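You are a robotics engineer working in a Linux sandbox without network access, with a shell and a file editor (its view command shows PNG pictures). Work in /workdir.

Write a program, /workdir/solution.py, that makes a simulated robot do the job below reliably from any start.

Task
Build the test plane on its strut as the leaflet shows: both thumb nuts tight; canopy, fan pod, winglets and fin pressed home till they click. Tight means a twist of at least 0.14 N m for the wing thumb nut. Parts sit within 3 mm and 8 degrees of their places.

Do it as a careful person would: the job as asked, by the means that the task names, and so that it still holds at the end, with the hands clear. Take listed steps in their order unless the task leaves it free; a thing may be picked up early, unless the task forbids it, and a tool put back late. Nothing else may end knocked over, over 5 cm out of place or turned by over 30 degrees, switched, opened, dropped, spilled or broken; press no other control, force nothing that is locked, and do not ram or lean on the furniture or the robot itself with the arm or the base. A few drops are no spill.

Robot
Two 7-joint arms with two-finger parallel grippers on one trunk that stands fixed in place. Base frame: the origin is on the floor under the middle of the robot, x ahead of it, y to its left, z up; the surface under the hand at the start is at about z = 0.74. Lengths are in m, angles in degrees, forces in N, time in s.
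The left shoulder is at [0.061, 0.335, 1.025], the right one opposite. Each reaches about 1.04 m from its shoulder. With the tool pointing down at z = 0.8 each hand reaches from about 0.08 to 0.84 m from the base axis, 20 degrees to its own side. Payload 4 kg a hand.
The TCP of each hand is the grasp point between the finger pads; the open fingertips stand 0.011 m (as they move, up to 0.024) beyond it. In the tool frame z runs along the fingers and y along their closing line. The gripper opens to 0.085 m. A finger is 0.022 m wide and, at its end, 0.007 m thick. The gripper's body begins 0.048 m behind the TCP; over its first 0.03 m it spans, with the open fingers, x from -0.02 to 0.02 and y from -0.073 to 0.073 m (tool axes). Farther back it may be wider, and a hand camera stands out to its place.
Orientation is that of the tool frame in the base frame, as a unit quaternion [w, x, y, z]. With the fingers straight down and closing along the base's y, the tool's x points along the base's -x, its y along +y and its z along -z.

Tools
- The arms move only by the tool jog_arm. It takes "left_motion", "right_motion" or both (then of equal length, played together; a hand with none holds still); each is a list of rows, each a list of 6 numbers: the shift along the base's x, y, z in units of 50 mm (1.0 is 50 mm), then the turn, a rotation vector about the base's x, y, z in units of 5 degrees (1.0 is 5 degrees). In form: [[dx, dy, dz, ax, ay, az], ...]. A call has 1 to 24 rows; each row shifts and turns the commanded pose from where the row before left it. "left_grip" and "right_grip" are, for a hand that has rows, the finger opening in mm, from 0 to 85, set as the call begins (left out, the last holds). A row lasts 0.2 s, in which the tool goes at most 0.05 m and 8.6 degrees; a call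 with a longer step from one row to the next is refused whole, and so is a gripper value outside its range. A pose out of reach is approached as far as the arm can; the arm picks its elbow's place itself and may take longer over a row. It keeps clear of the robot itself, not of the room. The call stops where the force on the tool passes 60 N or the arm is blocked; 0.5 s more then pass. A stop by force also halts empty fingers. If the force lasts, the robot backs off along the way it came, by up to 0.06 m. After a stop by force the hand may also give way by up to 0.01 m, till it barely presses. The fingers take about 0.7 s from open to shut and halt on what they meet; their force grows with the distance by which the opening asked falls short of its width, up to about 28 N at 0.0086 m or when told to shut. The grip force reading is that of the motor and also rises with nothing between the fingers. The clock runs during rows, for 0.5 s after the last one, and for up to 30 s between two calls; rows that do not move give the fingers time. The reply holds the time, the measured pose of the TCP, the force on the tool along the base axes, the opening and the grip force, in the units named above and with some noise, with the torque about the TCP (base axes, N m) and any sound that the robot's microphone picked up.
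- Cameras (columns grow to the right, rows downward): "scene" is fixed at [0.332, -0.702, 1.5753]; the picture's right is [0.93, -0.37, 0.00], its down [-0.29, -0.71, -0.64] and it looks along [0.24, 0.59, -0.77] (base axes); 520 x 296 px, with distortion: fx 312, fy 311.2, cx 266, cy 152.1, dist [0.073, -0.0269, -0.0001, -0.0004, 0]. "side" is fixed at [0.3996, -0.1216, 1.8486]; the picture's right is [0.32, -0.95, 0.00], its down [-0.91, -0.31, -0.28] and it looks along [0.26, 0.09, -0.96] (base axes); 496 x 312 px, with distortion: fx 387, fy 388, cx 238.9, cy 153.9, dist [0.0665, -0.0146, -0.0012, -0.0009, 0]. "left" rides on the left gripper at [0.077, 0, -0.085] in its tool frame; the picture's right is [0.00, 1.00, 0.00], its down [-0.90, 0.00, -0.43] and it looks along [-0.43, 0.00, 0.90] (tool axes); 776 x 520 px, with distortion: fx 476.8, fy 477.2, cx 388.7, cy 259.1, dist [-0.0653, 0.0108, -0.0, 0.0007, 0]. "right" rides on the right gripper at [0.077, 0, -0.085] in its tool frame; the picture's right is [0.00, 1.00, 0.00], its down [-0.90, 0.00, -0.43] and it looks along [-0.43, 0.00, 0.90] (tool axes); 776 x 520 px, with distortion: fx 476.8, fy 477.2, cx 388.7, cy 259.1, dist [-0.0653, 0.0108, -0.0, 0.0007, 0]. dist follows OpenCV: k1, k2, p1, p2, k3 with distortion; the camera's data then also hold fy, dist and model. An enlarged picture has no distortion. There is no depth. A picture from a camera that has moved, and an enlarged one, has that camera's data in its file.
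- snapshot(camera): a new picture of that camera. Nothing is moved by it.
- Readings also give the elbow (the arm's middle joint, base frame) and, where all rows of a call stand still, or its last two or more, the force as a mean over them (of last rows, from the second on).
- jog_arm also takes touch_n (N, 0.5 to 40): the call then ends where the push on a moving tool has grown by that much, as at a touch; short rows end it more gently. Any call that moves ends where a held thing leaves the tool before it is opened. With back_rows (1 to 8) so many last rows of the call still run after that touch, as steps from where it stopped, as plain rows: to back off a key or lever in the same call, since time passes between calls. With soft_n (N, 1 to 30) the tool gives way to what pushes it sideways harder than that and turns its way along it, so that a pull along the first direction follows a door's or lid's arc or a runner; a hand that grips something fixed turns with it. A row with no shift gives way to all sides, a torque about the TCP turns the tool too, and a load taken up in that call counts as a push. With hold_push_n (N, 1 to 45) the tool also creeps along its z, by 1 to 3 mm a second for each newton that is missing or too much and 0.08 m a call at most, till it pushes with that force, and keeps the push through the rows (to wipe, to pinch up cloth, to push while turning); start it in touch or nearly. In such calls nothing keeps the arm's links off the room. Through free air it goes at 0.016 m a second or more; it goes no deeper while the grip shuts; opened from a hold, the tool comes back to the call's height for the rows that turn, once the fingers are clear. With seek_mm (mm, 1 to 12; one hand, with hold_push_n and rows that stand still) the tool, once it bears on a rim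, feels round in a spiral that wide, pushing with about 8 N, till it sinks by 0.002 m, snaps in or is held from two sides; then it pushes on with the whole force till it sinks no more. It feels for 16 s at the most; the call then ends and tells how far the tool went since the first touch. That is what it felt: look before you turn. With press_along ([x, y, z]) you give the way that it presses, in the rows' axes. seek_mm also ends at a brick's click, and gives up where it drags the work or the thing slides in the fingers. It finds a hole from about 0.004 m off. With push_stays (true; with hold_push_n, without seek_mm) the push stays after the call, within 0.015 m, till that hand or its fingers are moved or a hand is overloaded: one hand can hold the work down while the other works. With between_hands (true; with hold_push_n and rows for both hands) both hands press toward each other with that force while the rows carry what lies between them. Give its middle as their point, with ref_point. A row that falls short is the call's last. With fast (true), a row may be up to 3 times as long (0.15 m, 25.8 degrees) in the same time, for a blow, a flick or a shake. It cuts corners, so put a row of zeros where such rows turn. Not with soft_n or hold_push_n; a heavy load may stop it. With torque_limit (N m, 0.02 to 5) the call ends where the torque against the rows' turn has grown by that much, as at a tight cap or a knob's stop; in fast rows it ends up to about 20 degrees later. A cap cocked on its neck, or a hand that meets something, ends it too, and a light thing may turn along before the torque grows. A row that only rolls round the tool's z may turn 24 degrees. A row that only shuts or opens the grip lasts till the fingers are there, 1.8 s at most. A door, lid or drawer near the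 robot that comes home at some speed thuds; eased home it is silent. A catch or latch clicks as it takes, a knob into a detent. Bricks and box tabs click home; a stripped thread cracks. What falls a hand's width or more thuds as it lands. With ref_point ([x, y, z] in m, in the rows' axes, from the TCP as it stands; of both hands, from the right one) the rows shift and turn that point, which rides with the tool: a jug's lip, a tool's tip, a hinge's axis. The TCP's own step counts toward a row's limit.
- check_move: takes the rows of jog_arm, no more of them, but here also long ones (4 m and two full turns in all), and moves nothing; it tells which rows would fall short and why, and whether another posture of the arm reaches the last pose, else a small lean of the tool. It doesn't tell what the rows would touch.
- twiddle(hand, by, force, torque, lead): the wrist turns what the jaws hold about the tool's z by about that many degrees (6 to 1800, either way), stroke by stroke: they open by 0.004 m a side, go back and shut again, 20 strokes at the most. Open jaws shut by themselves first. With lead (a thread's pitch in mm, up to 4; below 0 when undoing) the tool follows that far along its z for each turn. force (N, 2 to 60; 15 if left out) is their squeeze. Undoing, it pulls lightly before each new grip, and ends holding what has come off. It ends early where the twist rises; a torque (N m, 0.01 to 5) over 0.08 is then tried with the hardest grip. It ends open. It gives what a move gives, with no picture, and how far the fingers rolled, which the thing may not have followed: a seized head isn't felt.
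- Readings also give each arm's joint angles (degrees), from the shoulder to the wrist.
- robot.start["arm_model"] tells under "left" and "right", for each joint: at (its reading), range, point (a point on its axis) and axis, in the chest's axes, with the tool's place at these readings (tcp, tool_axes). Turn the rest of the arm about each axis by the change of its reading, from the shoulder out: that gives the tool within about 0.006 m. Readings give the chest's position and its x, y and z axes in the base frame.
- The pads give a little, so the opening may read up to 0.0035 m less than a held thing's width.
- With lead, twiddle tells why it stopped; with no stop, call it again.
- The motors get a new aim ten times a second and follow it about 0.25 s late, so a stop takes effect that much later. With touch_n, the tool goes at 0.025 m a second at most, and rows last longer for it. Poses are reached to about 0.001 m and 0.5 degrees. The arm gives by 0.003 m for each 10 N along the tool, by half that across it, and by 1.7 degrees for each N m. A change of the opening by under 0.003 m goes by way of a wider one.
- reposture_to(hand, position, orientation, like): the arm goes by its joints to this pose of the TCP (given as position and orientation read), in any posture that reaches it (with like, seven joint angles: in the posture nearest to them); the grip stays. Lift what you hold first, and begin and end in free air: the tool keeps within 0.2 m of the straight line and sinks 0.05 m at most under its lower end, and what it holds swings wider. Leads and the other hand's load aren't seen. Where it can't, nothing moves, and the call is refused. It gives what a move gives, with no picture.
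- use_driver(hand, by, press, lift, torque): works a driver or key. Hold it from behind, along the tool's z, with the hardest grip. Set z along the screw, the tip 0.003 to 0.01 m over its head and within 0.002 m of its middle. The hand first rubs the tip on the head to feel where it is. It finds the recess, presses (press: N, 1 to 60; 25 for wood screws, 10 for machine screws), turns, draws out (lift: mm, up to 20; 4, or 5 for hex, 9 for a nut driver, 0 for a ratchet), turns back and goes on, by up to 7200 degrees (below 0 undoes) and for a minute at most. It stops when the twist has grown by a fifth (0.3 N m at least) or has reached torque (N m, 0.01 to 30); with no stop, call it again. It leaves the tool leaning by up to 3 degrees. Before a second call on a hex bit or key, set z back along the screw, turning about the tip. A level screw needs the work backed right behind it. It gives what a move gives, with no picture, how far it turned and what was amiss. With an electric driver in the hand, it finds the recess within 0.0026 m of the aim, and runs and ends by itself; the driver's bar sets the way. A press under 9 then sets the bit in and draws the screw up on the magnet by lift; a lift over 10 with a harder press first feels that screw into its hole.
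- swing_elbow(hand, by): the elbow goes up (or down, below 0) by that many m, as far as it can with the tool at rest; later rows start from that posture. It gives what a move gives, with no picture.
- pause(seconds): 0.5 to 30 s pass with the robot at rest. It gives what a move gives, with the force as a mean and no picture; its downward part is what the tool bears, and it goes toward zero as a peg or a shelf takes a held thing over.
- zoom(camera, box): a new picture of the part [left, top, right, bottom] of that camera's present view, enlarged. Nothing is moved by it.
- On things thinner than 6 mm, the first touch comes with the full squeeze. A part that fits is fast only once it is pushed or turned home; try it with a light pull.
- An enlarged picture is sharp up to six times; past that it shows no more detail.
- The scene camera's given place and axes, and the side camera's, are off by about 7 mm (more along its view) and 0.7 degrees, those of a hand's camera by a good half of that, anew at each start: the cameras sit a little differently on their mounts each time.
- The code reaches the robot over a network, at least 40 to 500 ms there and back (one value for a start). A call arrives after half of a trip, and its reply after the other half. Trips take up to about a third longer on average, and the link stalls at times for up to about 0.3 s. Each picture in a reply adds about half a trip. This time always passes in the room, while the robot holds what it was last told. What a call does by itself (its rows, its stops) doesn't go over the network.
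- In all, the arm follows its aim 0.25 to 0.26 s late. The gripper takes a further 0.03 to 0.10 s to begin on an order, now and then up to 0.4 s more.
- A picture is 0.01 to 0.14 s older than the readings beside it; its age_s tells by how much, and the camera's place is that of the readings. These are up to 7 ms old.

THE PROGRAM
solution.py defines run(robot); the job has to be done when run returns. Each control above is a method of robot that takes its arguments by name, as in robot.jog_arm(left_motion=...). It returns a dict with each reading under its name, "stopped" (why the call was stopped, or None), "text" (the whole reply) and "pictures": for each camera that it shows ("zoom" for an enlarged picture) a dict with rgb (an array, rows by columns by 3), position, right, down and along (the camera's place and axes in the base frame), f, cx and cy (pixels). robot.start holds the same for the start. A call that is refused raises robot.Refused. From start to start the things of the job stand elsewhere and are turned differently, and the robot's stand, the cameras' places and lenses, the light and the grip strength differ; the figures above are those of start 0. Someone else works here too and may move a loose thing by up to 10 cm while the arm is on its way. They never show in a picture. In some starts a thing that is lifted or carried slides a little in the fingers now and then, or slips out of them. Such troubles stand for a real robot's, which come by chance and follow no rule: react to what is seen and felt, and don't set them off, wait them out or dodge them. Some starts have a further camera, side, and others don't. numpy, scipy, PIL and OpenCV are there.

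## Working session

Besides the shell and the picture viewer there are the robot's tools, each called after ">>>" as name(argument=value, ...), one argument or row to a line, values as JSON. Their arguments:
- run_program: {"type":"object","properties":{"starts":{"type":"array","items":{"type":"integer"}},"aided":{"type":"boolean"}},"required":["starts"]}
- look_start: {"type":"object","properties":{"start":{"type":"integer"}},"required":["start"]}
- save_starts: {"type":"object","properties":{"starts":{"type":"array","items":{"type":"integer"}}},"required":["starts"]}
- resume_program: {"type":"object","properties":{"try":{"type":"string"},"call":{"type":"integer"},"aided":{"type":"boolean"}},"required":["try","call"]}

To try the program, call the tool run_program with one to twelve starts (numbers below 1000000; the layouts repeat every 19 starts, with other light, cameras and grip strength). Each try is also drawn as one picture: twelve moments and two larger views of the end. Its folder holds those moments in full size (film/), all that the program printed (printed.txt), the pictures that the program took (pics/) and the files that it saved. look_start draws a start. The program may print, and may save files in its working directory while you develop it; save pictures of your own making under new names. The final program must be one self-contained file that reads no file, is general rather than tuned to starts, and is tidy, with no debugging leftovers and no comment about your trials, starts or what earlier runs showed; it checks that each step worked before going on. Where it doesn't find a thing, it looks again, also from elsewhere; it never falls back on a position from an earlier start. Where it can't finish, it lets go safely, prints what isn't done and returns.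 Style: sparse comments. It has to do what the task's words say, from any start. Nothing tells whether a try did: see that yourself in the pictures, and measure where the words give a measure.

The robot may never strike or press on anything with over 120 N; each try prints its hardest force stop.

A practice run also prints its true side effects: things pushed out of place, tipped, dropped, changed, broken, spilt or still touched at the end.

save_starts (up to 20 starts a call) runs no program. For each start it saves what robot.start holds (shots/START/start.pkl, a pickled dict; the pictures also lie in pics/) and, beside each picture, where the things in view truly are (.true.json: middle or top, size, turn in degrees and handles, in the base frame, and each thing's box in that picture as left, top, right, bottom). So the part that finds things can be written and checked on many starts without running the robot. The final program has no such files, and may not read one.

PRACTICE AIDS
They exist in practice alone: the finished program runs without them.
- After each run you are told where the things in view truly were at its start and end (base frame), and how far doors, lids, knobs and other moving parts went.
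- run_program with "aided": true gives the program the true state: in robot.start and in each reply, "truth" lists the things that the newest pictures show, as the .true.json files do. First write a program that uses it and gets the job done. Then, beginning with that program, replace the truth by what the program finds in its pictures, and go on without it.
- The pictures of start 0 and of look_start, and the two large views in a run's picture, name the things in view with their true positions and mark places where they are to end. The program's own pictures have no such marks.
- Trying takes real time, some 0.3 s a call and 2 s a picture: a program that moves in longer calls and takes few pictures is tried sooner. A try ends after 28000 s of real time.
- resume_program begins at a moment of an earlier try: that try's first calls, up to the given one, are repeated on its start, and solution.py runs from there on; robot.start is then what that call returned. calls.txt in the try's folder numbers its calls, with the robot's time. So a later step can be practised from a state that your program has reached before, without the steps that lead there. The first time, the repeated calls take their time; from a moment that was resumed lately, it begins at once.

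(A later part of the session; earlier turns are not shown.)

```bash
cd /workdir && cat src/a_geometry.py src/b_shapes.py
```

```text
"""Builds the test plane on its strut, step by step as the leaflet shows."""
import collections
import copy
import functools
import itertools

import cv2
import numpy as np
from scipy.spatial import ConvexHull
from scipy.spatial.transform import Rotation

MM, TABLE_Z = 0.001, 0.74
EX, EY, EZ = np.eye(3)
UPRIGHT = np.diag([1.0, -1.0, -1.0])


# ---------------------------------------------------------------- geometry

def cross(a, b):
    return np.array([a[1] * b[2] - a[2] * b[1], a[2] * b[0] - a[0] * b[2], a[0] * b[1] - a[1] * b[0]])


def turn(axis, degrees):
    return cv2.Rodrigues(np.radians(degrees) * np.asarray(axis, float))[0]


def rotvec(R):
    return Rotation.from_matrix(R).as_rotvec(degrees=True)


def norm(v):
    return np.sqrt(np.einsum("...i,...i", v, v))


def unit(v):
    return v / (norm(v)[..., None] + 1e-12)


def angle(a, b):
    return np.degrees(np.arctan2(norm(cross(a, b)), a @ b))


def swing(a, b):
    """The least turn that takes direction a to b."""
    axis = cross(a, b)
    return turn(unit(axis if norm(axis) > 1e-9 else cross(a, EY + 0.01)), angle(a, b))


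def heading(v):
    return np.degrees(np.arctan2(v[1], v[0]))


def within(points, low, high):
    inside = (points > low) & (points < high)
    return inside[:, 0] & inside[:, 1] & inside[:, 2]


def pose(p=(0, 0, 0), R=None):
    T = np.eye(4)
    T[:3, 3] = p
    if R is not None:
        T[:3, :3] = R
    return T


def inv(T):
    return pose(-T[:3, :3].T @ T[:3, 3], T[:3, :3].T)


def apply(T, points):
    return np.asarray(points) @ T[:3, :3].T + T[:3, 3]


def shifted(T, shift):
    return pose(shift) @ T


def turned(T, R, centre):
    return pose(centre, R) @ shifted(T, -centre)


def apart(A, B):
    """Distance and angle between two poses."""
    return norm(A[:3, 3] - B[:3, 3]), norm(rotvec(A[:3, :3] @ B[:3, :3].T))


class Solid:
    """The convex hull of points given in mm."""

    def __init__(self, points, colour="dark", edges=True):
        points = np.asarray(points, float) * MM
        self.hull = ConvexHull(points)
        self.corners = points[self.hull.vertices]
        self.planes = self.hull.equations[np.unique(self.hull.equations.round(5), axis=0, return_index=True)[1]]
        self.colour, self.has_edges = colour, edges

    def edges(self):
        hull = self.hull
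        for i, (face, others) in enumerate(zip(hull.simplices, hull.neighbors)):
            for k, j in enumerate(others):
                n1, n2 = hull.equations[i, :3], hull.equations[j, :3]
                if i < j and n1 @ n2 < 0.99999:
                    a, b = hull.points[np.delete(face, k)]
                    yield a, b, n1, n2, n1 @ n2 < 0.6

    def skin(self, gap):
        points = []
        for face in self.hull.points[self.hull.simplices]:
            sides = norm(face - np.roll(face, 1, 0))
            a, b, c = np.roll(face, 2 - sides.argmin(), 0)
            u, v = np.meshgrid(*(np.linspace(0, 1, int(1.5 * side / gap) + 2) for side in (sides.max(), sides.min())))
            points.append(a + np.outer(u, b - a) + np.outer(u * v, c - b))
        return np.vstack(points)


def box(x, y, z, colour="dark", edges=True):
    spans = [(-s, s) if np.isscalar(s) else s for s in (x, y, z)]
    return Solid(list(itertools.product(*spans)), colour, edges)


def ring(x, y, z, r, n=20):
    a = np.linspace(0, 2 * np.pi, n, endpoint=False)
    return np.c_[x + r * np.cos(a), y + r * np.sin(a), np.full(n, z)]


def rod(x, y, rings, colour="dark", edges=True, n=20):
    return Solid(np.vstack([ring(x, y, z, r, n) for z, r in rings]), colour, edges)


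def oblong(x, y, z, half_x, half_y, corner=0.0):
    if not corner:
        return np.array([[x + i * half_x, y + j * half_y, z] for i, j in ((1, 1), (-1, 1), (-1, -1), (1, -1))])
    points = []
    for k, centre in enumerate(oblong(x, y, z, half_x - corner, half_y - corner)):
        a = np.radians(90 * k + np.arange(0, 91, 30))
        points.append(centre + corner * np.c_[np.cos(a), np.sin(a), 0 * a])
    return np.vstack(points)


class Shape:
    """Convex solids, and marks: closed outlines that face along a normal."""

    def __init__(self, solids, marks=(), gap=1.5):
        self.solids = solids
        lines = [e for s in solids if s.has_edges for e in s.edges()]
        for outline, normal in marks:
            outline = np.asarray(outline) * MM
            lines += [(a, b, normal, normal, True) for a, b in zip(outline, np.roll(outline, 1, 0))]
        rows = []
        for a, b, n1, n2, sharp in lines:
            n = max(1, int(norm(b - a) / (gap * MM)))
            at = a + np.outer((np.arange(n) + 0.5) / n, b - a)
            rows.append(np.c_[at, np.tile(np.r_[unit(b - a), n1, n2, sharp], (n, 1))])
        rows = np.vstack(rows) if rows else np.zeros((0, 13))
        self.at, self.along, self.n1, self.n2 = (rows[:, i:i + 3] for i in (0, 3, 6, 9))
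        self.sharp = rows[:, 12] > 0
        self.corners = np.vstack([s.corners for s in solids])
        self.middle = (self.corners.min(0) + self.corners.max(0)) / 2
        self.radius = norm(self.corners - self.middle).max()
        self.colour = max(solids, key=lambda solid: solid.hull.volume).colour
        self.centres = np.array([(s.corners.min(0) + s.corners.max(0)) / 2 for s in solids])
        self.radii = np.array([norm(s.corners - c).max() for s, c in zip(solids, self.centres)])

    def skin(self):
        gap = 3 * MM
        points = np.vstack([self.corners] + [s.skin(gap) for s in self.solids])
        return points[np.unique(np.floor(points / gap) @ [1, 1e3, 1e6], return_index=True)[1]]

    def sample(self):
        return np.vstack([self.corners, self.skin[::len(self.skin) // 1500 + 1]])

    def size(self):
        """The mean area of its outline."""
        return ConvexHull(self.corners).area / 4

    def pieces(self):
        return [Shape([solid]) for solid in self.solids]

    def planes(self):
        return Solid(self.corners / MM).planes

    def distance(self, points):
        """How near the points come to its convex hull."""
        near = points[norm(points - self.middle) < self.radius + 0.01]
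        return np.min((near @ self.planes[:, :3].T + self.planes[:, 3]).max(1), initial=0.01)

    def stances(self):
        """The directions that may point up when it lies at rest."""
        planes = self.planes
        mass = np.average([s.corners.mean(0) for s in self.solids], 0, [s.hull.volume for s in self.solids])
        depths = planes @ np.r_[mass, 1]
        steady = ((mass - planes[:, :3] * depths[:, None]) @ planes[:, :3].T + planes[:, 3]).max(1) < 0.05 * MM
        found = [EZ]
        for up in -planes[steady, :3][np.argsort(-depths[steady])]:
            if all(angle(up, other) > 14 for other in found):
                found.append(up)
        return found

    def resting(self, up, yaw, point):
        """The pose in which it lies on the table with its middle over the point."""
        R = turn(EZ, yaw) @ swing(up, EZ)
        return pose(np.r_[(point - R @ self.middle)[:2], TABLE_Z - (self.corners @ up).min()], R)

    def landed(self, T, up):
        """The pose after it has settled on the table from T, with `up` upwards."""
        T = turned(T, swing(T[:3, :3] @ up, EZ), apply(T, self.middle))
        return shifted(T, EZ * (TABLE_Z - apply(T, self.corners)[:, 2].min()))

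    def hides(self, points, eye, grow=-0.3 * MM):
        """Which of the points are hidden from the eye (all in the shape's own frame)."""
        hidden = np.zeros(len(points), bool)
        way = eye - points
        to = self.centres[:, None] - points
        nearest = np.clip((to * way).sum(2) / (way ** 2).sum(1), 0, 1)
        passing = norm(nearest[..., None] * way - to) < self.radii[:, None] + abs(grow)
        for i in np.flatnonzero(passing.any(1)):
            solid, near = self.solids[i], np.flatnonzero(passing[i] & ~hidden)
            height = points[near] @ solid.planes[:, :3].T + solid.planes[:, 3] - grow
            rate = way[near] @ solid.planes[:, :3].T
            t = -height / np.where(np.abs(rate) < 1e-12, 1e-12, rate)
            enter = np.where(rate < 0, t, 0).max(1)
            leave = np.where(rate >= 0, t, 1).min(1)
            hidden[near] |= np.maximum(enter, 0) < leave
        return hidden

    def seen_edges(self, eye):
        way = unit(eye - self.at)
        f1, f2 = (self.n1 * way).sum(1), (self.n2 * way).sum(1)
        keep = np.flatnonzero((f1 * f2 < 0) | (self.sharp & (f1 > 0.05) & (f2 > 0.05)))
        return keep[~self.hides(self.at[keep], eye)]


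def joined(things, origin):
    """Several shapes at their poses as one, in the frame `origin`."""
    things = [(shape, inv(origin) @ T) for shape, T in things]
    whole = Shape([Solid(apply(T, s.corners) / MM, s.colour, False) for shape, T in things for s in shape.solids])
    whole.at = np.vstack([apply(T, shape.at) for shape, T in things])
    whole.along, whole.n1, whole.n2 = (np.vstack([getattr(shape, name) @ T[:3, :3].T for shape, T in things])
                                       for name in ("along", "n1", "n2"))
    whole.sharp = np.concatenate([shape.sharp for shape, _ in things])
    return whole


# ------------------------------------------------- the kit, in mm, x forward

def blade(outline, half, colour, edges=True):
    return Solid([(x, s * half, z) for x, z in outline for s in (1, -1)], colour, edges)


def tube(x0, x1, z, r, colour, edges=True):
    return Solid([(x, a, z + b) for a, b, _ in ring(0, 0, 0, r, 24) for x in (x0, x1)], colour, edges)


def brick(half_x, half_y, height, corner, colour):
    return Shape([Solid(np.vstack([oblong(0, 0, z, half_x, half_y, corner) for z in (0, height)]), colour)])


def fuselage_shape():
    def rib(x, half, top, depth):
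        return [(x, s * half * w, top - depth * d) for s in (1, -1) for w, d in ((0.8, 0), (1, 0.3), (1, 0.7), (0.6, 1))]

    body = (rib(-128, 9.5, 0, 15) + rib(-90, 17, 0, 26) + rib(-35, 24, 0, 36) + rib(138, 24, 0, 36)
            + rib(154, 20.5, -2, 31) + rib(166, 12, -6, 22))
    solids = [Solid(body, "white", False), Solid(rib(166, 12, -6, 22) + rib(177, 2, -15, 4), "orange", False),
              tube(-161, -128, -7, 5, "dark", False), box((-200.6, -160.9), 21.9, (-13.5, 0), "dark"),
              box((46.2, 139.9), 15.9, (0, 5.3), "wood"), box(60.2, 34.5, (-80, -74), "white", False),
              box(20, 7, (-74, -30), "white", False)]
    for s in (1, -1):
        solids += [box(24, sorted((s * 20.9, s * 48.1)), (-6, 0.01), "white"),
                   rod(STUD_X, s * STUD_Y, [(0, 2), (21, 2)], "white", False, 8),
                   rod(TAIL_X, s * 16, [(0, 2), (4, 2), (8, 0.8)], "white", False, 8)]
    holes = [(-56.35, 0, 0, 12, 6.1), (-92.4, 0, 0, 12, 6.1), (-117.5, 0, 0, 3, 3), (58.8, 0, 5.3, 7.35, 12.3),
             (93.05, 0, 5.3, 22.5, 11.8), (127.35, 0, 5.3, 7.3, 11.3), (TAIL_X, 0, 0, 10, 2.2)]
    return Shape(solids, [(oblong(*h), EZ) for h in holes], 2)


def wing_shape():
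    def rib(y, front, back, thick):
        foil = (0, .3), (.03, 0), (1, 0), (1, .08), (.7, .6), (.45, .93), (.3, 1), (.15, .88), (.05, .62)
        return [(front + (back - front) * u, y, thick * v) for u, v in foil]

    root, band, tip = (25.1, -33.2, 7.9), (19.4, -28.6, 7.5), (17.3, -26.9, 7.3)
    solids = [Solid(rib(50, *root) + rib(-50, *root) + rib(112, *band) + rib(-112, *band), "white"),
              Solid(np.r_[oblong(-2.2, 0, 22.6, 20, 9, 3), oblong(-2.2, 0, 2, 21, 9.5, 3)], "white")]
    marks = [(oblong(-2.1, 0, 22.6, 10, 2.8), EZ)]
    for s in (1, -1):
        solids += [Solid(rib(s * 112, *band) + rib(s * 135.2, *tip), "orange"),
                   box((-25.9, 16), sorted((s * 135.2, s * 147.2)), (0, 10.7), "orange")]
        marks += [(oblong(-4.1, s * 141.2, 10.7, 8.9, 2.6), EZ), (ring(0, s * STUD_Y, 9.2, 8.7), EZ),
                  (ring(0, s * STUD_Y, 9.2, 3, 12), EZ)]
    return Shape(solids, marks, 2)


def tailplane_shape():
    outline = (20.2, 22.1), (6.1, 62.3), (-18.1, 62.3), (-20.2, 22.1)
    plate = Solid([(x, s * y, z) for x, y in outline for s in (1, -1) for z in (0, 4.5)], "orange")
    return Shape([plate], [(oblong(0, 0, 4.5, 9.3, 2.2), EZ)] + [(ring(0, y, 4.5, 2.3, 12), EZ) for y in (16, -16)])


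def canopy_shape():
    front = (0, 50.4, 18.8), (8, 50.4, 18.8), (15.5, 47.4, 18.4), (20.4, 40.6, 16.3), (23, 30, 7)
    rear = (0, 50.4, 18.8), (16, 49.5, 18.8), (20.4, 44.7, 16.3), (23, 37, 7)
    levels = [oblong(s * x / 2, 0, z, x / 2, y, 5.4) for s, end in ((1, front), (-1, rear)) for z, x, y in end]
    return Shape([Solid(np.vstack(levels), "navy")], [(oblong(0, 0, 0, 47.9, 16.4), -EZ)])


def servo_shape():
    ears = [box(x, 5.9, (15, 17.1), "dark") for x in ((-16, -11.4), (11.4, 16))]
    labels = [box(8, y, (4, 11), "yellow", False) for y in ((-5.9, -5.8), (5.8, 5.9))]
    return Shape(ears + labels + [box(11.4, 5.9, (0, 22.4), "dark"), rod(5.5, 0, [(22.4, 5.7), (28, 5.7)], "dark"),
                         rod(5.5, 0, [(28, 5.7), (29.5, 5.7)], "white")], gap=1)


def rack_shape():
    return Shape([box(24, (-152, 72), (0, 17), "dark")], [(oblong(0, 50.3, 17, 10, 3.5), EZ)], 2)


STUD_X, STUD_Y, TAIL_X = 3.8, 38.0, -180.75
DECK_HEIGHT, THREAD_PITCH = 80 * MM, 0.8 * MM
FUSELAGE, RACK = fuselage_shape(), rack_shape()
SHAPES = {
    "nose weight": brick(7, 11, 22, 0.3, "yellow"),
    "battery": brick(22, 11.5, 29.5, 1.5, "yellow"),
    "receiver": brick(7, 12, 29.6, 1.2, "green"),
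    "servo": servo_shape(),
    "canopy": canopy_shape(),
    "tailplane": tailplane_shape(),
    "wing": wing_shape(),
    "thumb nut": Shape([rod(0, 0, [(3.5, 9.85), (11.6, 9.85)], "red", n=24), rod(0, 0, [(0, 6.2), (3.5, 6.2)], "red")],
                       [(ring(0, 0, 11.6, 2.9, 12), EZ)]),
    "winglet": Shape([blade([(-16, 6.3), (16, 6.3), (-7.8, 38.1), (-21.1, 38.1)], 2, "red"),
                      box(8, 2, (0, 6.3), "red")], gap=1),
    "fan pod": Shape([tube(-20, 14, 31, 15, "dark"), tube(14, 21.1, 31, 15.4, "orange"),
                      box(13.7, 4.5, (10.4, 17), "dark"), box(9, 2.4, (0, 10.4), "dark")]),
    "aerial": Shape([rod(0, 0, [(9.6, 4.9), (24.5, 4.9), (29.3, 3.3)], "dark"),
                     rod(0, 0, [(29.3, 3.3), (54, 2.9), (56, 1.8)], "dark"),
                     rod(0, 0, [(0, 2.4), (9.6, 2.4)], "yellow")], gap=1),
    "fin": Shape([blade([(-20, 12.4), (20, 12.4), (-6, 68.5), (-24, 68.5)], 2, "navy"),
                  box(9, 2, (0, 12.4), "navy")], gap=1),
}
# Only these marks tell the top of a brick from its bottom.
LABELS = {"battery": Shape([box(1, 1, 1, edges=False)], [(ring(x, 0, 29.5, 1.55, 12), EZ) for x in (17.2, -17.2)]),
          "receiver": Shape([box(1, 1, 1, edges=False)], [(oblong(0, 0, 29.6, 2.5, 1.3), EZ)], 0.5)}


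# ---------------------------------------------------------------- the hand

CAMERA_IN_TOOL = pose([0.0768, 0, -0.0843], turn(EY, -25.42) @ turn(EZ, 90))


def tip_beyond(opening):
    """How far the fingertips stand beyond the TCP (mm) at this opening (mm)."""
    return np.sqrt(57.15 ** 2 - (opening / 2 - 6) ** 2) - 32.4


@functools.cache
def gripper(opening, whole=True):
    """The fingers in the tool frame, with or without the wrist and camera behind them."""
    w, tip = opening / 2, tip_beyond(opening)
    elbow = 68 + w * 0.12, -62 - w * 0.55

    def link(half, *outline):
        return [Solid([(x, s * y, z) for y, z in outline for x in (half, -half)], edges=False) for s in (1, -1)]

    pad = [(x * a, u, tip - h) for a, h in ((7, 0), (9.8, 1.2), (11, 4), (11, 37.5)) for x in (1, -1) for u in (0, 6.7)]
    solids = [Solid([(x, s * (w + u), z) for x, u, z in pad], edges=False) for s in (1, -1)]
    solids += link(13, (w + 6, tip - 6), (w + 12, tip - 6), (w + 14, tip - 12), (w + 14, tip - 40), (w + 6, tip - 40))
    solids += link(18, (w, tip - 38), (w + 14, tip - 38), (w + 32, tip - 45), (w + 33, tip - 56), elbow,
                   (elbow[0] - 6, elbow[1] - 10), (30, -100), (5, -85), (w - 1, tip - 50))
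    if whole:
        camera = [(x, y, z) for x, z in ((63, -95), (89, -81), (100, -104), (73, -116), (38, -126), (38, -114))
                  for y in (21, -21)]
        solids += [box(19.5, 32, (-100, -49), edges=False), rod(0, 0, [(-98, 39), (-310, 44)], edges=False, n=12),
                   Solid(camera, edges=False), box((-57, 82), 47, (-168, -140), edges=False),
                   box((-56, -35), 20, (-120, -78), edges=False)]
    return Shape(solids)
```

```bash
cd /workdir && cat src/c_vision.py src/d_hand.py
```

```text
# ------------------------------------------------------------------ vision

# Log ratios red/green and green/blue against the mat, with their spreads.
COLOURS = {"mat": (0, 0, 0.07, 0.06), "white": (0.33, 0.02, 0.06, 0.05), "dark": (0.3, -0.03, 0.07, 0.06),
           "wood": (0.4, 0.21, 0.05, 0.06), "navy": (0.12, -0.3, 0.14, 0.08), "green": (-0.33, 0.32, 0.17, 0.09),
           "red": (1.35, 0.09, 0.3, 0.09), "orange": (0.98, 0.62, 0.14, 0.16), "yellow": (0.45, 0.85, 0.13, 0.24)}
CODE = {name: i for i, name in enumerate(COLOURS)}
ALIKE = np.eye(len(COLOURS))
ALIKE[CODE["navy"], CODE["dark"]] = ALIKE[CODE["white"], CODE["dark"]] = ALIKE[CODE["wood"], CODE["white"]] = 0.4
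# Glare makes yellow look as pale as wood.
ALIKE[CODE["yellow"], CODE["wood"]] = 0.7
KIN = [{"dark", "navy"}, {"red", "orange"}, {"orange", "yellow"}, {"yellow", "wood"}, {"green"}, {"white", "wood"}]
BLANK = 255


class View:
    """A picture with its camera; `mount` is the correction to the camera's stated pose."""

    def __init__(self, picture, mount, blockers=()):
        axes = np.array([picture["right"], picture["down"], picture["along"]]).T
        self.stated = pose(picture["position"], Rotation.from_matrix(axes).as_matrix())
        self.f = np.array([picture["f"], picture.get("fy", picture["f"])])
        self.c = np.array([picture["cx"], picture["cy"]])
        self.dist = np.array(picture.get("dist", np.zeros(5)), float)
        self.rgb = picture["rgb"]
        self.size = np.array(self.rgb.shape[1::-1])
        self.mount, self.blockers = mount, list(blockers)
        self.nudge = np.zeros(3)
        self._tones = {}

    @property
    def T(self):
        return shifted(self.stated @ self.mount, self.nudge)

    def coarse(self, point, pixel):
        """The view scaled down so that a pixel spans that length at the point."""
        n = max(1, int(pixel * self.f[0] / norm(point - self.T[:3, 3])))
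        view = copy.copy(self)
        view.colours = self.colours[::n, ::n]
        view.f, view.c, view.size = self.f / n, self.c / n, np.array(view.colours.shape[::-1])
        return view

    def project(self, points):
        q = apply(inv(self.T), points)
        n = q[..., :2] / np.maximum(q[..., 2:], 1e-3)
        x, y = np.clip(n[..., 0], -2, 2), np.clip(n[..., 1], -2, 2)
        k1, k2, p1, p2 = self.dist[:4]
        r2 = x * x + y * y
        k = 1 + k1 * np.minimum(r2, 1.5) + k2 * np.minimum(r2, 1.5) ** 2
        return np.stack([x * k + 2 * p1 * x * y + p2 * (r2 + 2 * x * x),
                         y * k + 2 * p2 * x * y + p1 * (r2 + 2 * y * y)], -1) * self.f + self.c

    def on_level(self, pixels, z):
        K = np.array([[self.f[0], 0, self.c[0]], [0, self.f[1], self.c[1]], [0, 0, 1]])
        n = cv2.undistortPoints(np.array(pixels, float).reshape(-1, 1, 2), K, self.dist)[:, 0]
        T = self.T
        rays = np.c_[n, np.ones(len(n))] @ T[:3, :3].T
        return T[:3, 3] + rays * ((z - T[2, 3]) / np.minimum(rays[:, 2], -1e-3))[:, None]

    def inside(self, pixels, border=2):
        return np.all((pixels >= border) & (pixels < self.size - 1 - border), axis=-1)

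    def hidden(self, points, others=()):
        hidden = ~self.inside(self.project(points))
        for shape, T in self.blockers + list(others):
            back = inv(T)
            hidden |= shape.hides(apply(back, points), apply(back, self.T[:3, 3]), 0.3 * MM)
        return hidden

    def tones(self, blur):
        """Log brightness and two colour contrasts, which shadows change little."""
        if blur not in self._tones:
            logs = np.log(cv2.GaussianBlur(self.rgb.astype(np.float32), (0, 0), blur) + 40)
            mix = np.array([[0.33, 0.33, 0.33], [1.0, -1.0, 0], [0.5, 0.5, -1.0]], np.float32)
            self._tones[blur] = logs @ mix.T
        return self._tones[blur]

    def colours(self):
        logs = np.log(cv2.GaussianBlur(self.rgb.astype(np.float32), (0, 0), 0.6) + 8)
        teal = (logs[..., 1] - logs[..., 0] > 0.15) & (np.abs(logs[..., 1] - logs[..., 2]) < 0.22)
        logs -= np.median(logs[teal], axis=0) if teal.mean() > 0.02 else np.log([85, 120, 118])
        a, b = logs[..., 0] - logs[..., 1], logs[..., 1] - logs[..., 2]
        codes = np.argmin([((a - a0) / sa) ** 2 + ((b - b0) / sb) ** 2 + 2 * np.log(sa * sb)
                           for a0, b0, sa, sb in COLOURS.values()], axis=0).astype(np.uint8)
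        light = logs.mean(2)
        plain = (codes == CODE["white"]) | (codes == CODE["dark"]) | ((codes == CODE["mat"]) & (light < -1.15))
        codes[plain] = np.where(light > 0, CODE["white"], CODE["dark"])[plain]
        return codes

    def paint(self, shape, T, canvas, origin=0):
        """Draws the shape's solids in their colour codes, the nearer over the farther."""
        eye = apply(inv(T), self.T[:3, 3])
        pixels = (8 * (self.project(apply(T, shape.corners)) - origin)).astype(np.int32)
        pieces = zip(shape.solids, np.split(pixels, np.cumsum([len(s.corners) for s in shape.solids])))
        for solid, corners in sorted(pieces, key=lambda piece: -norm(piece[0].corners.mean(0) - eye)):
            cv2.fillConvexPoly(canvas, cv2.convexHull(corners), CODE[solid.colour], shift=3)
        return canvas

    def uncovered(self, others):
        """The pixels that are hidden neither by the fingers nor by the other things."""
        canvas = np.full(self.size[::-1], BLANK, np.uint8)
        for shape, T in self.blockers:
            self.paint(shape, T, canvas)
        canvas = cv2.erode(canvas, np.ones((7, 7)))
        for shape, T in others:
            if apply(inv(self.T), T[:3, 3])[2] > 0:
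                self.paint(shape, T, canvas)
        return cv2.erode(canvas, np.ones((5, 5))) == BLANK

    def patch(self, shape, T, free):
        """The shape drawn, the picture's colours and the free pixels, cut out with a border; and the cut's corner."""
        pixels = self.project(apply(T, shape.corners))
        border = int(6 * MM * self.f[0] / norm(T[:3, 3] - self.T[:3, 3])) + 1
        x0, y0 = low = np.clip(pixels.min(0) - border, 0, self.size).astype(int)
        x1, y1 = np.clip(pixels.max(0) + border + 1, 0, self.size).astype(int)
        drawn = np.full((y1 - y0, x1 - x0), BLANK, np.uint8)
        if drawn.size:
            self.paint(shape, T, drawn, low)
        return drawn, self.colours[y0:y1, x0:x1], free[y0:y1, x0:x1], low, border


def shades(colours):
    """The codes under which the colours may show."""
    return np.flatnonzero(ALIKE[[CODE[c] for c in colours]].max(0) > 0.5)


def likeness(sights, shape, T, on_mat=True):
    """How well the colours in (view, free pixels) pairs agree with the shape, 0 to 1, and the area seen of it."""
    odd = np.full(len(COLOURS), 0.5 * on_mat)
    odd[[CODE[s.colour] for s in shape.solids]], odd[CODE["mat"]] = on_mat, 0
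    right, area, spilt = np.zeros(len(COLOURS)), np.zeros(len(COLOURS)), 0
    for view, free in sights:
        drawn, colours, free, _, border = view.patch(shape, T, free)
        inner = (drawn != BLANK) & free
        if inner.any():
            around = cv2.blur((drawn != BLANK).astype(np.float32), (2 * border - 1,) * 2) > 0.001
            pixel = (norm(T[:3, 3] - view.T[:3, 3]) / view.f[0]) ** 2
            right += np.bincount(drawn[inner], ALIKE[drawn[inner], colours[inner]], len(COLOURS)) * pixel
            area += np.bincount(drawn[inner], None, len(COLOURS)) * pixel
            spilt += odd[colours[around & free & ~inner]].sum() * pixel
    worst = np.min((right + 15 * MM ** 2) / (0.4 * area + 15 * MM ** 2), initial=1) if on_mat else 1
    return worst * right.sum() / (area.sum() + spilt + 20 * MM ** 2), area.sum()


def blobs(view, free, colours, height, on_mat=True):
    """Connected patches of the colours: their areas, and their middles on the level of `height`."""
    mask = (np.isin(view.colours, shades(colours)) & free).astype(np.uint8)
    mask = cv2.morphologyEx(cv2.morphologyEx(mask, cv2.MORPH_CLOSE, np.ones((3, 3))), cv2.MORPH_OPEN, np.ones((3, 3)))
    count, labels, stats, middles = cv2.connectedComponentsWithStats(mask)
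    rim = cv2.dilate(labels.astype(np.float32), np.ones((9, 9))).astype(int) * (free & (labels == 0))
    green = np.bincount(rim[view.colours == CODE["mat"]], None, count) / (np.bincount(rim.ravel(), None, count) + 1)
    points = view.on_level(middles.clip(0, view.size), height)
    areas = stats[:, cv2.CC_STAT_AREA] * (norm(points - view.T[:3, 3]) / view.f[0]) ** 2
    return [(areas[i], points[i]) for i in range(1, count) if green[i] > 0.45 or not on_mat]


def onto_blob(view, free, shape, T, colours, point):
    """Slides the shape over the table until what is visible of its colours has its middle at the point."""
    for _ in range(3):
        drawn, _, clear, origin, _ = view.patch(shape, T, free)
        rows, columns = np.nonzero(np.isin(drawn, [CODE[c] for c in colours]) & clear)
        if not len(rows):
            break
        shift = point - view.on_level(origin + [columns.mean(), rows.mean()], point[2])[0]
        T = shifted(T, shift)
        if norm(shift) < 3 * MM:
            break
    return T


def find_edges(view, shape, T, reach, others=()):
    """For the shape's visible edge points: the picture's edge nearest to each, across the edge."""
    eye = view.T[:3, 3]
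    seen = shape.seen_edges(apply(inv(T), eye))
    seen = seen[~view.hidden(apply(T, shape.at[seen]), others)]
    at, along = apply(T, shape.at[seen]), shape.along[seen] @ T[:3, :3].T
    pixels = view.project(at)
    tangent = view.project(at + 0.1 * MM * along) - pixels
    scale = view.f[0] / norm(apply(T, shape.middle) - eye)
    keep = norm(tangent) > 0.025 * MM * scale
    seen, at, pixels, tangent = seen[keep], at[keep], pixels[keep], unit(tangent[keep])
    if len(at) < 3:
        return None
    normal = tangent[:, ::-1] * [1, -1]
    span = max(reach * scale, 2.0)
    blur = 0.7 if span < 8 else 1.2 if span < 20 else 2.4
    step = max(0.5, span / 16)
    offsets = np.arange(-int(span / step) - 2, int(span / step) + 3) * step
    profile = 0
    for slide in (-1.5, 0, 1.5):
        grid = ((pixels + slide * blur * tangent)[:, None] + offsets[:, None] * normal[:, None]).astype(np.float32)
        profile = profile + cv2.remap(view.tones(blur), grid[..., 0], grid[..., 1], cv2.INTER_LINEAR,
                                      borderMode=cv2.BORDER_REPLICATE) / 3
    slope = norm(profile[:, 2:] - profile[:, :-2]) / (2 * step) * blur
    before, middle, after = slope[:, :-2], slope[:, 1:-1], slope[:, 2:]
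    offsets = offsets[2:-2]
    merit = np.where((middle >= before) & (middle > after), np.sqrt(middle), 0) * np.exp(-0.7 * (offsets / span) ** 2)
    best = np.arange(len(at)), merit.argmax(1)
    bend = before[best] - 2 * middle[best] + after[best]
    offset = offsets[best[1]] + step * np.clip(0.5 * (before[best] - after[best]) / np.minimum(bend, -1e-9), -1, 1)
    strength = np.where(merit[best] > 0, np.clip((middle[best] - 0.006) / 0.03, 0, 1), 0)
    return dict(seen=seen, at=at, pixels=pixels, normal=normal, offset=offset, strength=strength, scale=scale)


class Fit:
    def __init__(self, T, score, count, spread):
        self.T, self.score, self.count, self.spread = T, score, count, spread


def fit_edges(views, shape, T, slack, reaches, others=(), mount_slack=None, nudge=0.0):
    """Moves the shape onto the edges in the views. `slack` holds, column by column, the shifts and turns
    (m, rad) that may be expected. With `mount_slack`, the camera's mount is fitted as well."""
    slack = np.diag(slack) if np.ndim(slack) == 1 else slack
    k = slack.shape[1]
    total = np.zeros(k + 6 + 3 * len(views))
    for reach in reaches:
        found = [find_edges(v, shape, T, reach * MM, others) for v in views]
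        centre = apply(T, shape.middle)
        rows = []
        for i, (view, e) in enumerate(zip(views, found)):
            if e is None:
                continue
            C = view.T
            J = np.stack([((view.project(e["at"] + 1e-4 * a) - e["pixels"]) * e["normal"]).sum(1) for a in np.eye(3)], 1)
            J /= 1e-4 * e["scale"]
            A = np.zeros((len(J), len(total)))
            A[:, :k] = np.c_[J, np.cross(e["at"] - centre, J)] @ slack
            if mount_slack is not None:
                A[:, k:k + 6] = -np.c_[J @ C[:3, :3], np.cross(e["at"] - C[:3, 3], J) @ C[:3, :3]] * mount_slack
            A[:, k + 6 + 3 * i:k + 9 + 3 * i] = -J * nudge
            rows.append(np.c_[A, e["offset"] / e["scale"], e["strength"]])
        if not rows:
            return Fit(T, 0.0, 0, np.inf)
        rows = np.vstack(rows)
        A, r, strength = rows[:, :-2], rows[:, -2], rows[:, -1]
        step = np.zeros(len(total))
        for width in np.array([0.8, 0.5, 0.35, 0.3, 0.3]) * reach * MM:
            w = strength / (1 + ((r - A @ step) / width) ** 2) ** 2 / max(2 * width, 0.6 * MM) ** 2
            H = A.T @ (A * w[:, None]) + np.eye(len(total))
            step = np.linalg.solve(H, A.T @ (w * r) - total)
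        total += step
        move = slack @ step[:k]
        T = shifted(turned(T, turn(move[3:], np.degrees(1)), centre), move[:3])
        if mount_slack is not None:
            move = step[k:k + 6] * mount_slack
            views[0].mount[:] = views[0].mount @ pose(move[:3], turn(move[3:], np.degrees(1)))
        for i, view in enumerate(views):
            view.nudge = view.nudge + nudge * step[k + 6 + 3 * i:k + 9 + 3 * i]
    score = np.mean(np.minimum(1, 2 * strength) * np.exp(-0.5 * ((r - A @ step) / (0.4 * MM)) ** 2))
    spread = np.sqrt(np.diag(slack @ np.linalg.inv(H)[:k, :k] @ slack.T))
    return Fit(T, score, len(r), spread)


# ------------------------------------------------------------------ motion

class Trouble(Exception):
    """A step did not work; it may be tried again."""


STILL = [0.0] * 6
TRAVEL_Z, STEEPEST = 0.97, 72


def rows_between(A, B, speed=48 * MM):
    shift, spin = B[:3, 3] - A[:3, 3], rotvec(B[:3, :3] @ A[:3, :3].T)
    if norm(shift) < 1e-5 and norm(spin) < 0.01:
        return []
    n = int(np.ceil(max(norm(shift) / speed, norm(spin) / 8.4)))
    return [[float(v) for v in np.r_[shift / n / 0.05, spin / n / 5]]] * n


def nearest_on(path, point):
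    spots = [a + (b - a) * np.clip((point - a) @ (b - a) / (norm(b - a) ** 2 + 1e-12), 0, 1) for a, b in zip(path, path[1:])]
    return min(spots, key=lambda spot: norm(spot - point))


def flipped(wrist):
    """The other set of wrist angles that gives the same turn."""
    return (wrist * [1, -1, 1] + [0, 180, 0]) % 360 - 180


class Ear:
    """Counts the catches that have clicked and not popped open again."""

    def __init__(self):
        self.clicks = 0

    def listen(self, reply):
        for line in reply["text"].splitlines():
            if line.startswith("heard: "):
                self.clicks += line.count("snap") - line.count("pop")
        return reply


class Hand:
    """One arm with its gripper and camera. `aim` follows the commanded pose of the tool."""
    UPPER, FORE, WRIST = 0.4210, 0.3145, 0.3095

    def __init__(self, robot, side, start, ear):
        self.robot, self.side, self.ear = robot, side, ear
        model = start["arm_model"][side]
        joints = apply(pose(start["chest position"], np.array(start["chest axes"]).T), model["point"])
        self.mirror = -np.sign(model["axis"][0][2])
        self.shoulder = np.r_[joints[0, :2], joints[1, 2]]
        self.home = pose(self.shoulder + [0.24, 0, 0.03], UPRIGHT)
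        self.mount, self.offset = np.eye(4), np.zeros(3)
        self.lens = View(start["pictures"][side], self.mount)
        self.failed, self.holding = [], False
        self.take(robot.start)
        self.aim, self.aim_known = self.at, False

    def arm(self, T):
        """From the shoulder to the wrist, for one pose or many."""
        return T[..., :3, 3] - self.WRIST * T[..., :3, 2] - self.shoulder

    def spare(self, T):
        """By how much the arm could stretch further."""
        return self.UPPER + self.FORE - norm(self.arm(T))

    def posture(self, T):
        """The joint angles with the elbow up, and whether the wrist is then bent the usual way."""
        x, y, z = np.moveaxis(self.arm(T), -1, 0)
        a, b = self.UPPER, self.FORE
        c = np.clip(np.sqrt(x * x + y * y + z * z), 0.25, a + b - 1e-6)
        pan = np.arctan2(y, x)
        lean = np.arccos(np.clip(z / c, -1, 1)) - np.arccos((a * a + c * c - b * b) / (2 * a * c))
        bend = np.pi - np.arccos((a * a + b * b - c * c) / (2 * a * b))
        forearm = Rotation.from_euler("zy", np.c_[np.ravel(-pan), np.ravel(-lean - bend)]).as_matrix()
        M = forearm.reshape(T.shape[:-2] + (3, 3)) @ T[..., :3, :3]
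        wrist = np.degrees(np.stack([np.arctan2(M[..., 1, 2], M[..., 0, 2]), np.arccos(np.clip(M[..., 2, 2], -1, 1)),
                                     np.arctan2(-M[..., 2, 1], M[..., 2, 0])], -1))
        usual = np.all(np.abs(wrist - [0, 62.5, 0]) < [110, 50.5, 145], -1) & (c > 0.3) & (self.spare(T) > 0)
        keep = usual | (np.abs(wrist).max(-1) <= np.abs(flipped(wrist)).max(-1))
        wrist = np.where(keep[..., None], wrist, flipped(wrist))
        joints = np.concatenate([np.degrees(np.stack([-pan, lean, 0 * pan, bend], -1)), wrist], -1)
        return joints * np.resize([self.mirror, 1], 7), usual

    def within_reach(self, T, spare=6 * MM):
        """The pose, drawn towards the shoulder as far as the arm's length demands."""
        arm, T = self.arm(T), T.copy()
        room = np.sqrt(np.maximum((self.UPPER + self.FORE - spare) ** 2 - arm[..., 2] ** 2, 0))
        T[..., :2, 3] += arm[..., :2] * np.minimum(room / norm(arm[..., :2]) - 1, 0)[..., None]
        return T

    def overhead(self, T):
        T = T.copy()
        T[..., 2, 3] = np.maximum(T[..., 2, 3], TRAVEL_Z)
        return self.within_reach(T, 20 * MM)

    def strain(self, T):
        """What it costs the arm to work at a pose: more where it has failed before, infinite where it cannot."""
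        spare, arm, tilt = self.spare(T), self.arm(T), np.degrees(np.arccos(np.clip(-T[..., 2, 2], -1, 1)))
        inwards = -np.sign(self.shoulder[1]) * np.degrees(np.arctan2(arm[..., 1], arm[..., 0]))
        joints, usual = self.posture(np.array([T, self.overhead(T)]))
        able = (spare > 7 * MM) & (tilt < STEEPEST) & (inwards > -70) & (inwards < 58)
        able &= np.all(np.abs(joints[..., 3:]) < [138, 150, 113, 150], (0, -1))
        cost = tilt / 50 + 15 * np.maximum(0.025 - spare, 0) + np.maximum(inwards - 35, 0) / 100 + 1.5 * ~usual.all(0)
        for F in self.failed:
            cost += (norm((T - F)[..., :3, 3]) < 0.09) & (np.einsum("...ij,ij", T[..., :3, :3], F[:3, :3]) > 2.94)
        return np.where(able, cost, np.inf)

    def take(self, reply):
        self.reply = reply
        w, x, y, z = reply[self.side + "_orientation"]
        self.at = pose(reply[self.side + "_position"] - self.offset, Rotation.from_quat([x, y, z, w]).as_matrix())
        self.opening = reply[self.side + "_grip_width"] / MM
        self.joints = np.array(reply[self.side + "_joint angles"])
        self.force = np.array(reply[self.side + "_ft_force"])
        return reply

    def call(self, control, **arguments):
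        try:
            return self.take(self.ear.listen(getattr(self.robot, control)(**arguments)))
        except self.robot.Refused as error:
            self.aim, self.aim_known = self.at, False
            raise Trouble(f"the {self.side} arm refuses: {error}") from error

    def jog(self, rows, grip=None, **options):
        for i in range(0, len(rows), 24):
            options[self.side + "_motion"] = rows[i:i + 24]
            if grip is not None:
                options[self.side + "_grip"], self.holding = float(np.clip(grip, 0, 85)), grip == 0
            if self.call("jog_arm", **options)["stopped"]:
                break

    def follow(self, legs, grip=None, rest=1, **options):
        """Goes through (pose, step length) pairs on straight lines; tells whether it got to the last."""
        poses = [self.aim] + [T for T, _ in legs]
        rows = [row for A, (B, speed) in zip(poses, legs) for row in rows_between(A, B, speed)]
        self.jog(rows + [STILL] * max(rest, not rows), grip, **options)
        distance, turning = apart(self.at, poses[-1])
        if "on the row's line" in self.reply["text"]:
            self.aim = pose(nearest_on([T[:3, 3] for T in poses], self.at[:3, 3]), self.at[:3, :3])
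        elif self.reply["stopped"] or "out of reach" in self.reply["text"]:
            self.aim, self.aim_known = self.at, False
        else:
            self.aim = poses[-1].copy()
            if norm(self.force) < 3:
                self.aim[:3, :3] = turn(rotvec(self.at[:3, :3] @ self.aim[:3, :3].T), 0.3) @ self.aim[:3, :3]
        return not self.reply["stopped"] and distance < 7 * MM and turning < 2.5

    def line(self, T, speed=25 * MM, **options):
        return self.follow([(T, speed)], **options)

    def home_in(self, T, tolerance):
        """Every move ends a little off its aim, so small ones follow until one ends close enough."""
        for _ in range(4):
            if apart(self.at, T)[0] > tolerance:
                self.line(shifted(self.aim, 0.6 * (T - self.at)[:3, 3]), 2 * MM, rest=0)

    def grip(self, opening):
        self.jog([STILL], opening)

    def push(self, direction, force, **options):
        self.jog([STILL] * 6, hold_push_n=force, press_along=direction.tolist(), **options)
        self.aim, self.aim_known = self.at, False

    def roll(self, degrees, grip, **options):
        """Sets the fingers, then turns the tool about its own axis; tells whether it got all the way."""
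        n = int(abs(degrees) / 23) + 1
        self.jog([STILL] * 2 + [STILL[:3] + (self.aim[:3, 2] * degrees / n / 5).tolist()] * n, grip, **options)
        self.aim = self.at if self.reply["stopped"] else self.aim @ pose(R=turn(EZ, degrees))
        return not self.reply["stopped"]

    def twist(self, torque):
        """Gives what is between the fingers up to a quarter turn; tells whether it met the torque."""
        reply = self.call("twiddle", hand=self.side, by=90, lead=THREAD_PITCH / MM, torque=torque)
        self.aim, self.aim_known = self.at, False
        return "torque asked" in reply["text"]

    def reposture(self, T):
        x, y, z, w = Rotation.from_matrix(T[:3, :3]).as_quat()
        goal = dict(hand=self.side, position=(T[:3, 3] + self.offset).tolist(), orientation=[w, x, y, z])
        joints = self.posture(T)[0]
        try:
            self.call("reposture_to", like=joints.tolist(), **goal)
        except Trouble:
            self.call("reposture_to", like=[*joints[:4].tolist(), *flipped(joints[4:]).tolist()], **goal)
        self.aim_known = not self.reply["stopped"]
        self.aim = T if self.aim_known else self.at

    def crossing(self, A, B):
        """Poses from A to B, turning the way round that keeps the last joint within its range. The tool's lean
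        turns along, so that a load stays level, if the wrist allows."""
        first, last = (rotvec(swing(-EZ, T[:3, 2])) for T in (A, B))
        start, end = (heading(turn(lean, -1) @ T[:3, 0]) for lean, T in ((first, A), (last, B)))
        before, after = self.posture(np.array([A, B]))[0]
        expected = heading(self.arm(B)) - heading(self.arm(A)) - self.mirror * (after - before)[6]
        yaw = end - start + 360 * np.round((expected - end + start) / 360)
        for along in (yaw, 0):
            change = turn(EZ, -along) @ last - first
            n = int(np.ceil(max(1, norm(B[:3, 3] - A[:3, 3]) / 0.044, np.hypot(yaw, norm(change)) / 8)))
            route = [self.within_reach(pose(A[:3, 3] + u * (B - A)[:3, 3], turn(turn(EZ, u * along) @ (first + u * change), 1)
                                            @ turn(EZ, start + u * yaw) @ UPRIGHT)) for u in np.arange(1, n + 1) / n]
            if self.posture(np.array(route))[1].all():
                break
        return route

    def travel(self, way_in, way_out=(), grip=None):
        """Leaves by one list of poses, crosses at the travelling height and comes in by another."""
        start, end = self.overhead(([self.aim] + list(way_out))[-1]), self.overhead(way_in[0])
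        straight = self.posture(np.array([start, end]))[1].all() and self.joints[5] > 0
        legs = [(T, 15 * MM) for T in way_out] + [(start, 35 * MM)]
        arrived = self.follow(legs + [(T, 48 * MM) for T in self.crossing(start, end) if straight], grip, rest=0)
        if self.reply["stopped"] or self.at[2, 3] < TRAVEL_Z - 0.05:
            self.failed.append(way_in[-1])
            raise Trouble(f"the {self.side} hand was stopped on its way")
        if not (straight and arrived and self.aim_known and abs(self.joints[2]) < 18):
            self.reposture(end)
        if apart(end, way_in[-1])[0] > 0.1 * MM and not self.follow([(T, 30 * MM) for T in way_in]):
            self.failed.append(way_in[-1])
            raise Trouble(f"the {self.side} hand does not get there")

    def picture(self, target=None, radius=0.0):
        """A view of the hand's camera, enlarged around the target if there is one."""
        if target is None:
            reply, name = self.robot.snapshot(camera=self.side), self.side
        else:
            lens = self.lens
            lens.stated = self.at @ CAMERA_IN_TOOL
            share = radius * lens.f[0] / norm(target - lens.T[:3, 3]) / (lens.size[1] / 2)
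            half = lens.size / 2 * np.clip(share, 0.25, 1)
            centre = np.clip(lens.project(target), half, lens.size - half)
            reply, name = self.robot.zoom(camera=self.side, box=[int(v) for v in np.r_[centre - half, centre + half]]), "zoom"
        view = View(self.ear.listen(reply)["pictures"][name], self.mount)
        view.stated = shifted(view.stated, -self.offset)
        view.blockers = [(gripper(round(self.opening), False), self.at)]
        return view

    def viewpoint(self, target, distance, yaw, lean=0):
        """A pose from which the camera looks at the target, leaning outwards as far as needed."""
        outwards = unit(cross(target - self.shoulder, EZ))
        for more in range(0, 61, 5):
            R = turn(outwards, more) @ turn(EZ, yaw) @ UPRIGHT @ turn(EY, lean)
            T = pose(target - R @ apply(CAMERA_IN_TOOL, EZ * distance), R)
            if self.spare(T) > 0.03 and self.strain(T) < np.inf and self.posture(np.array([T, self.overhead(T)]))[1].all():
                return T
        return None
```

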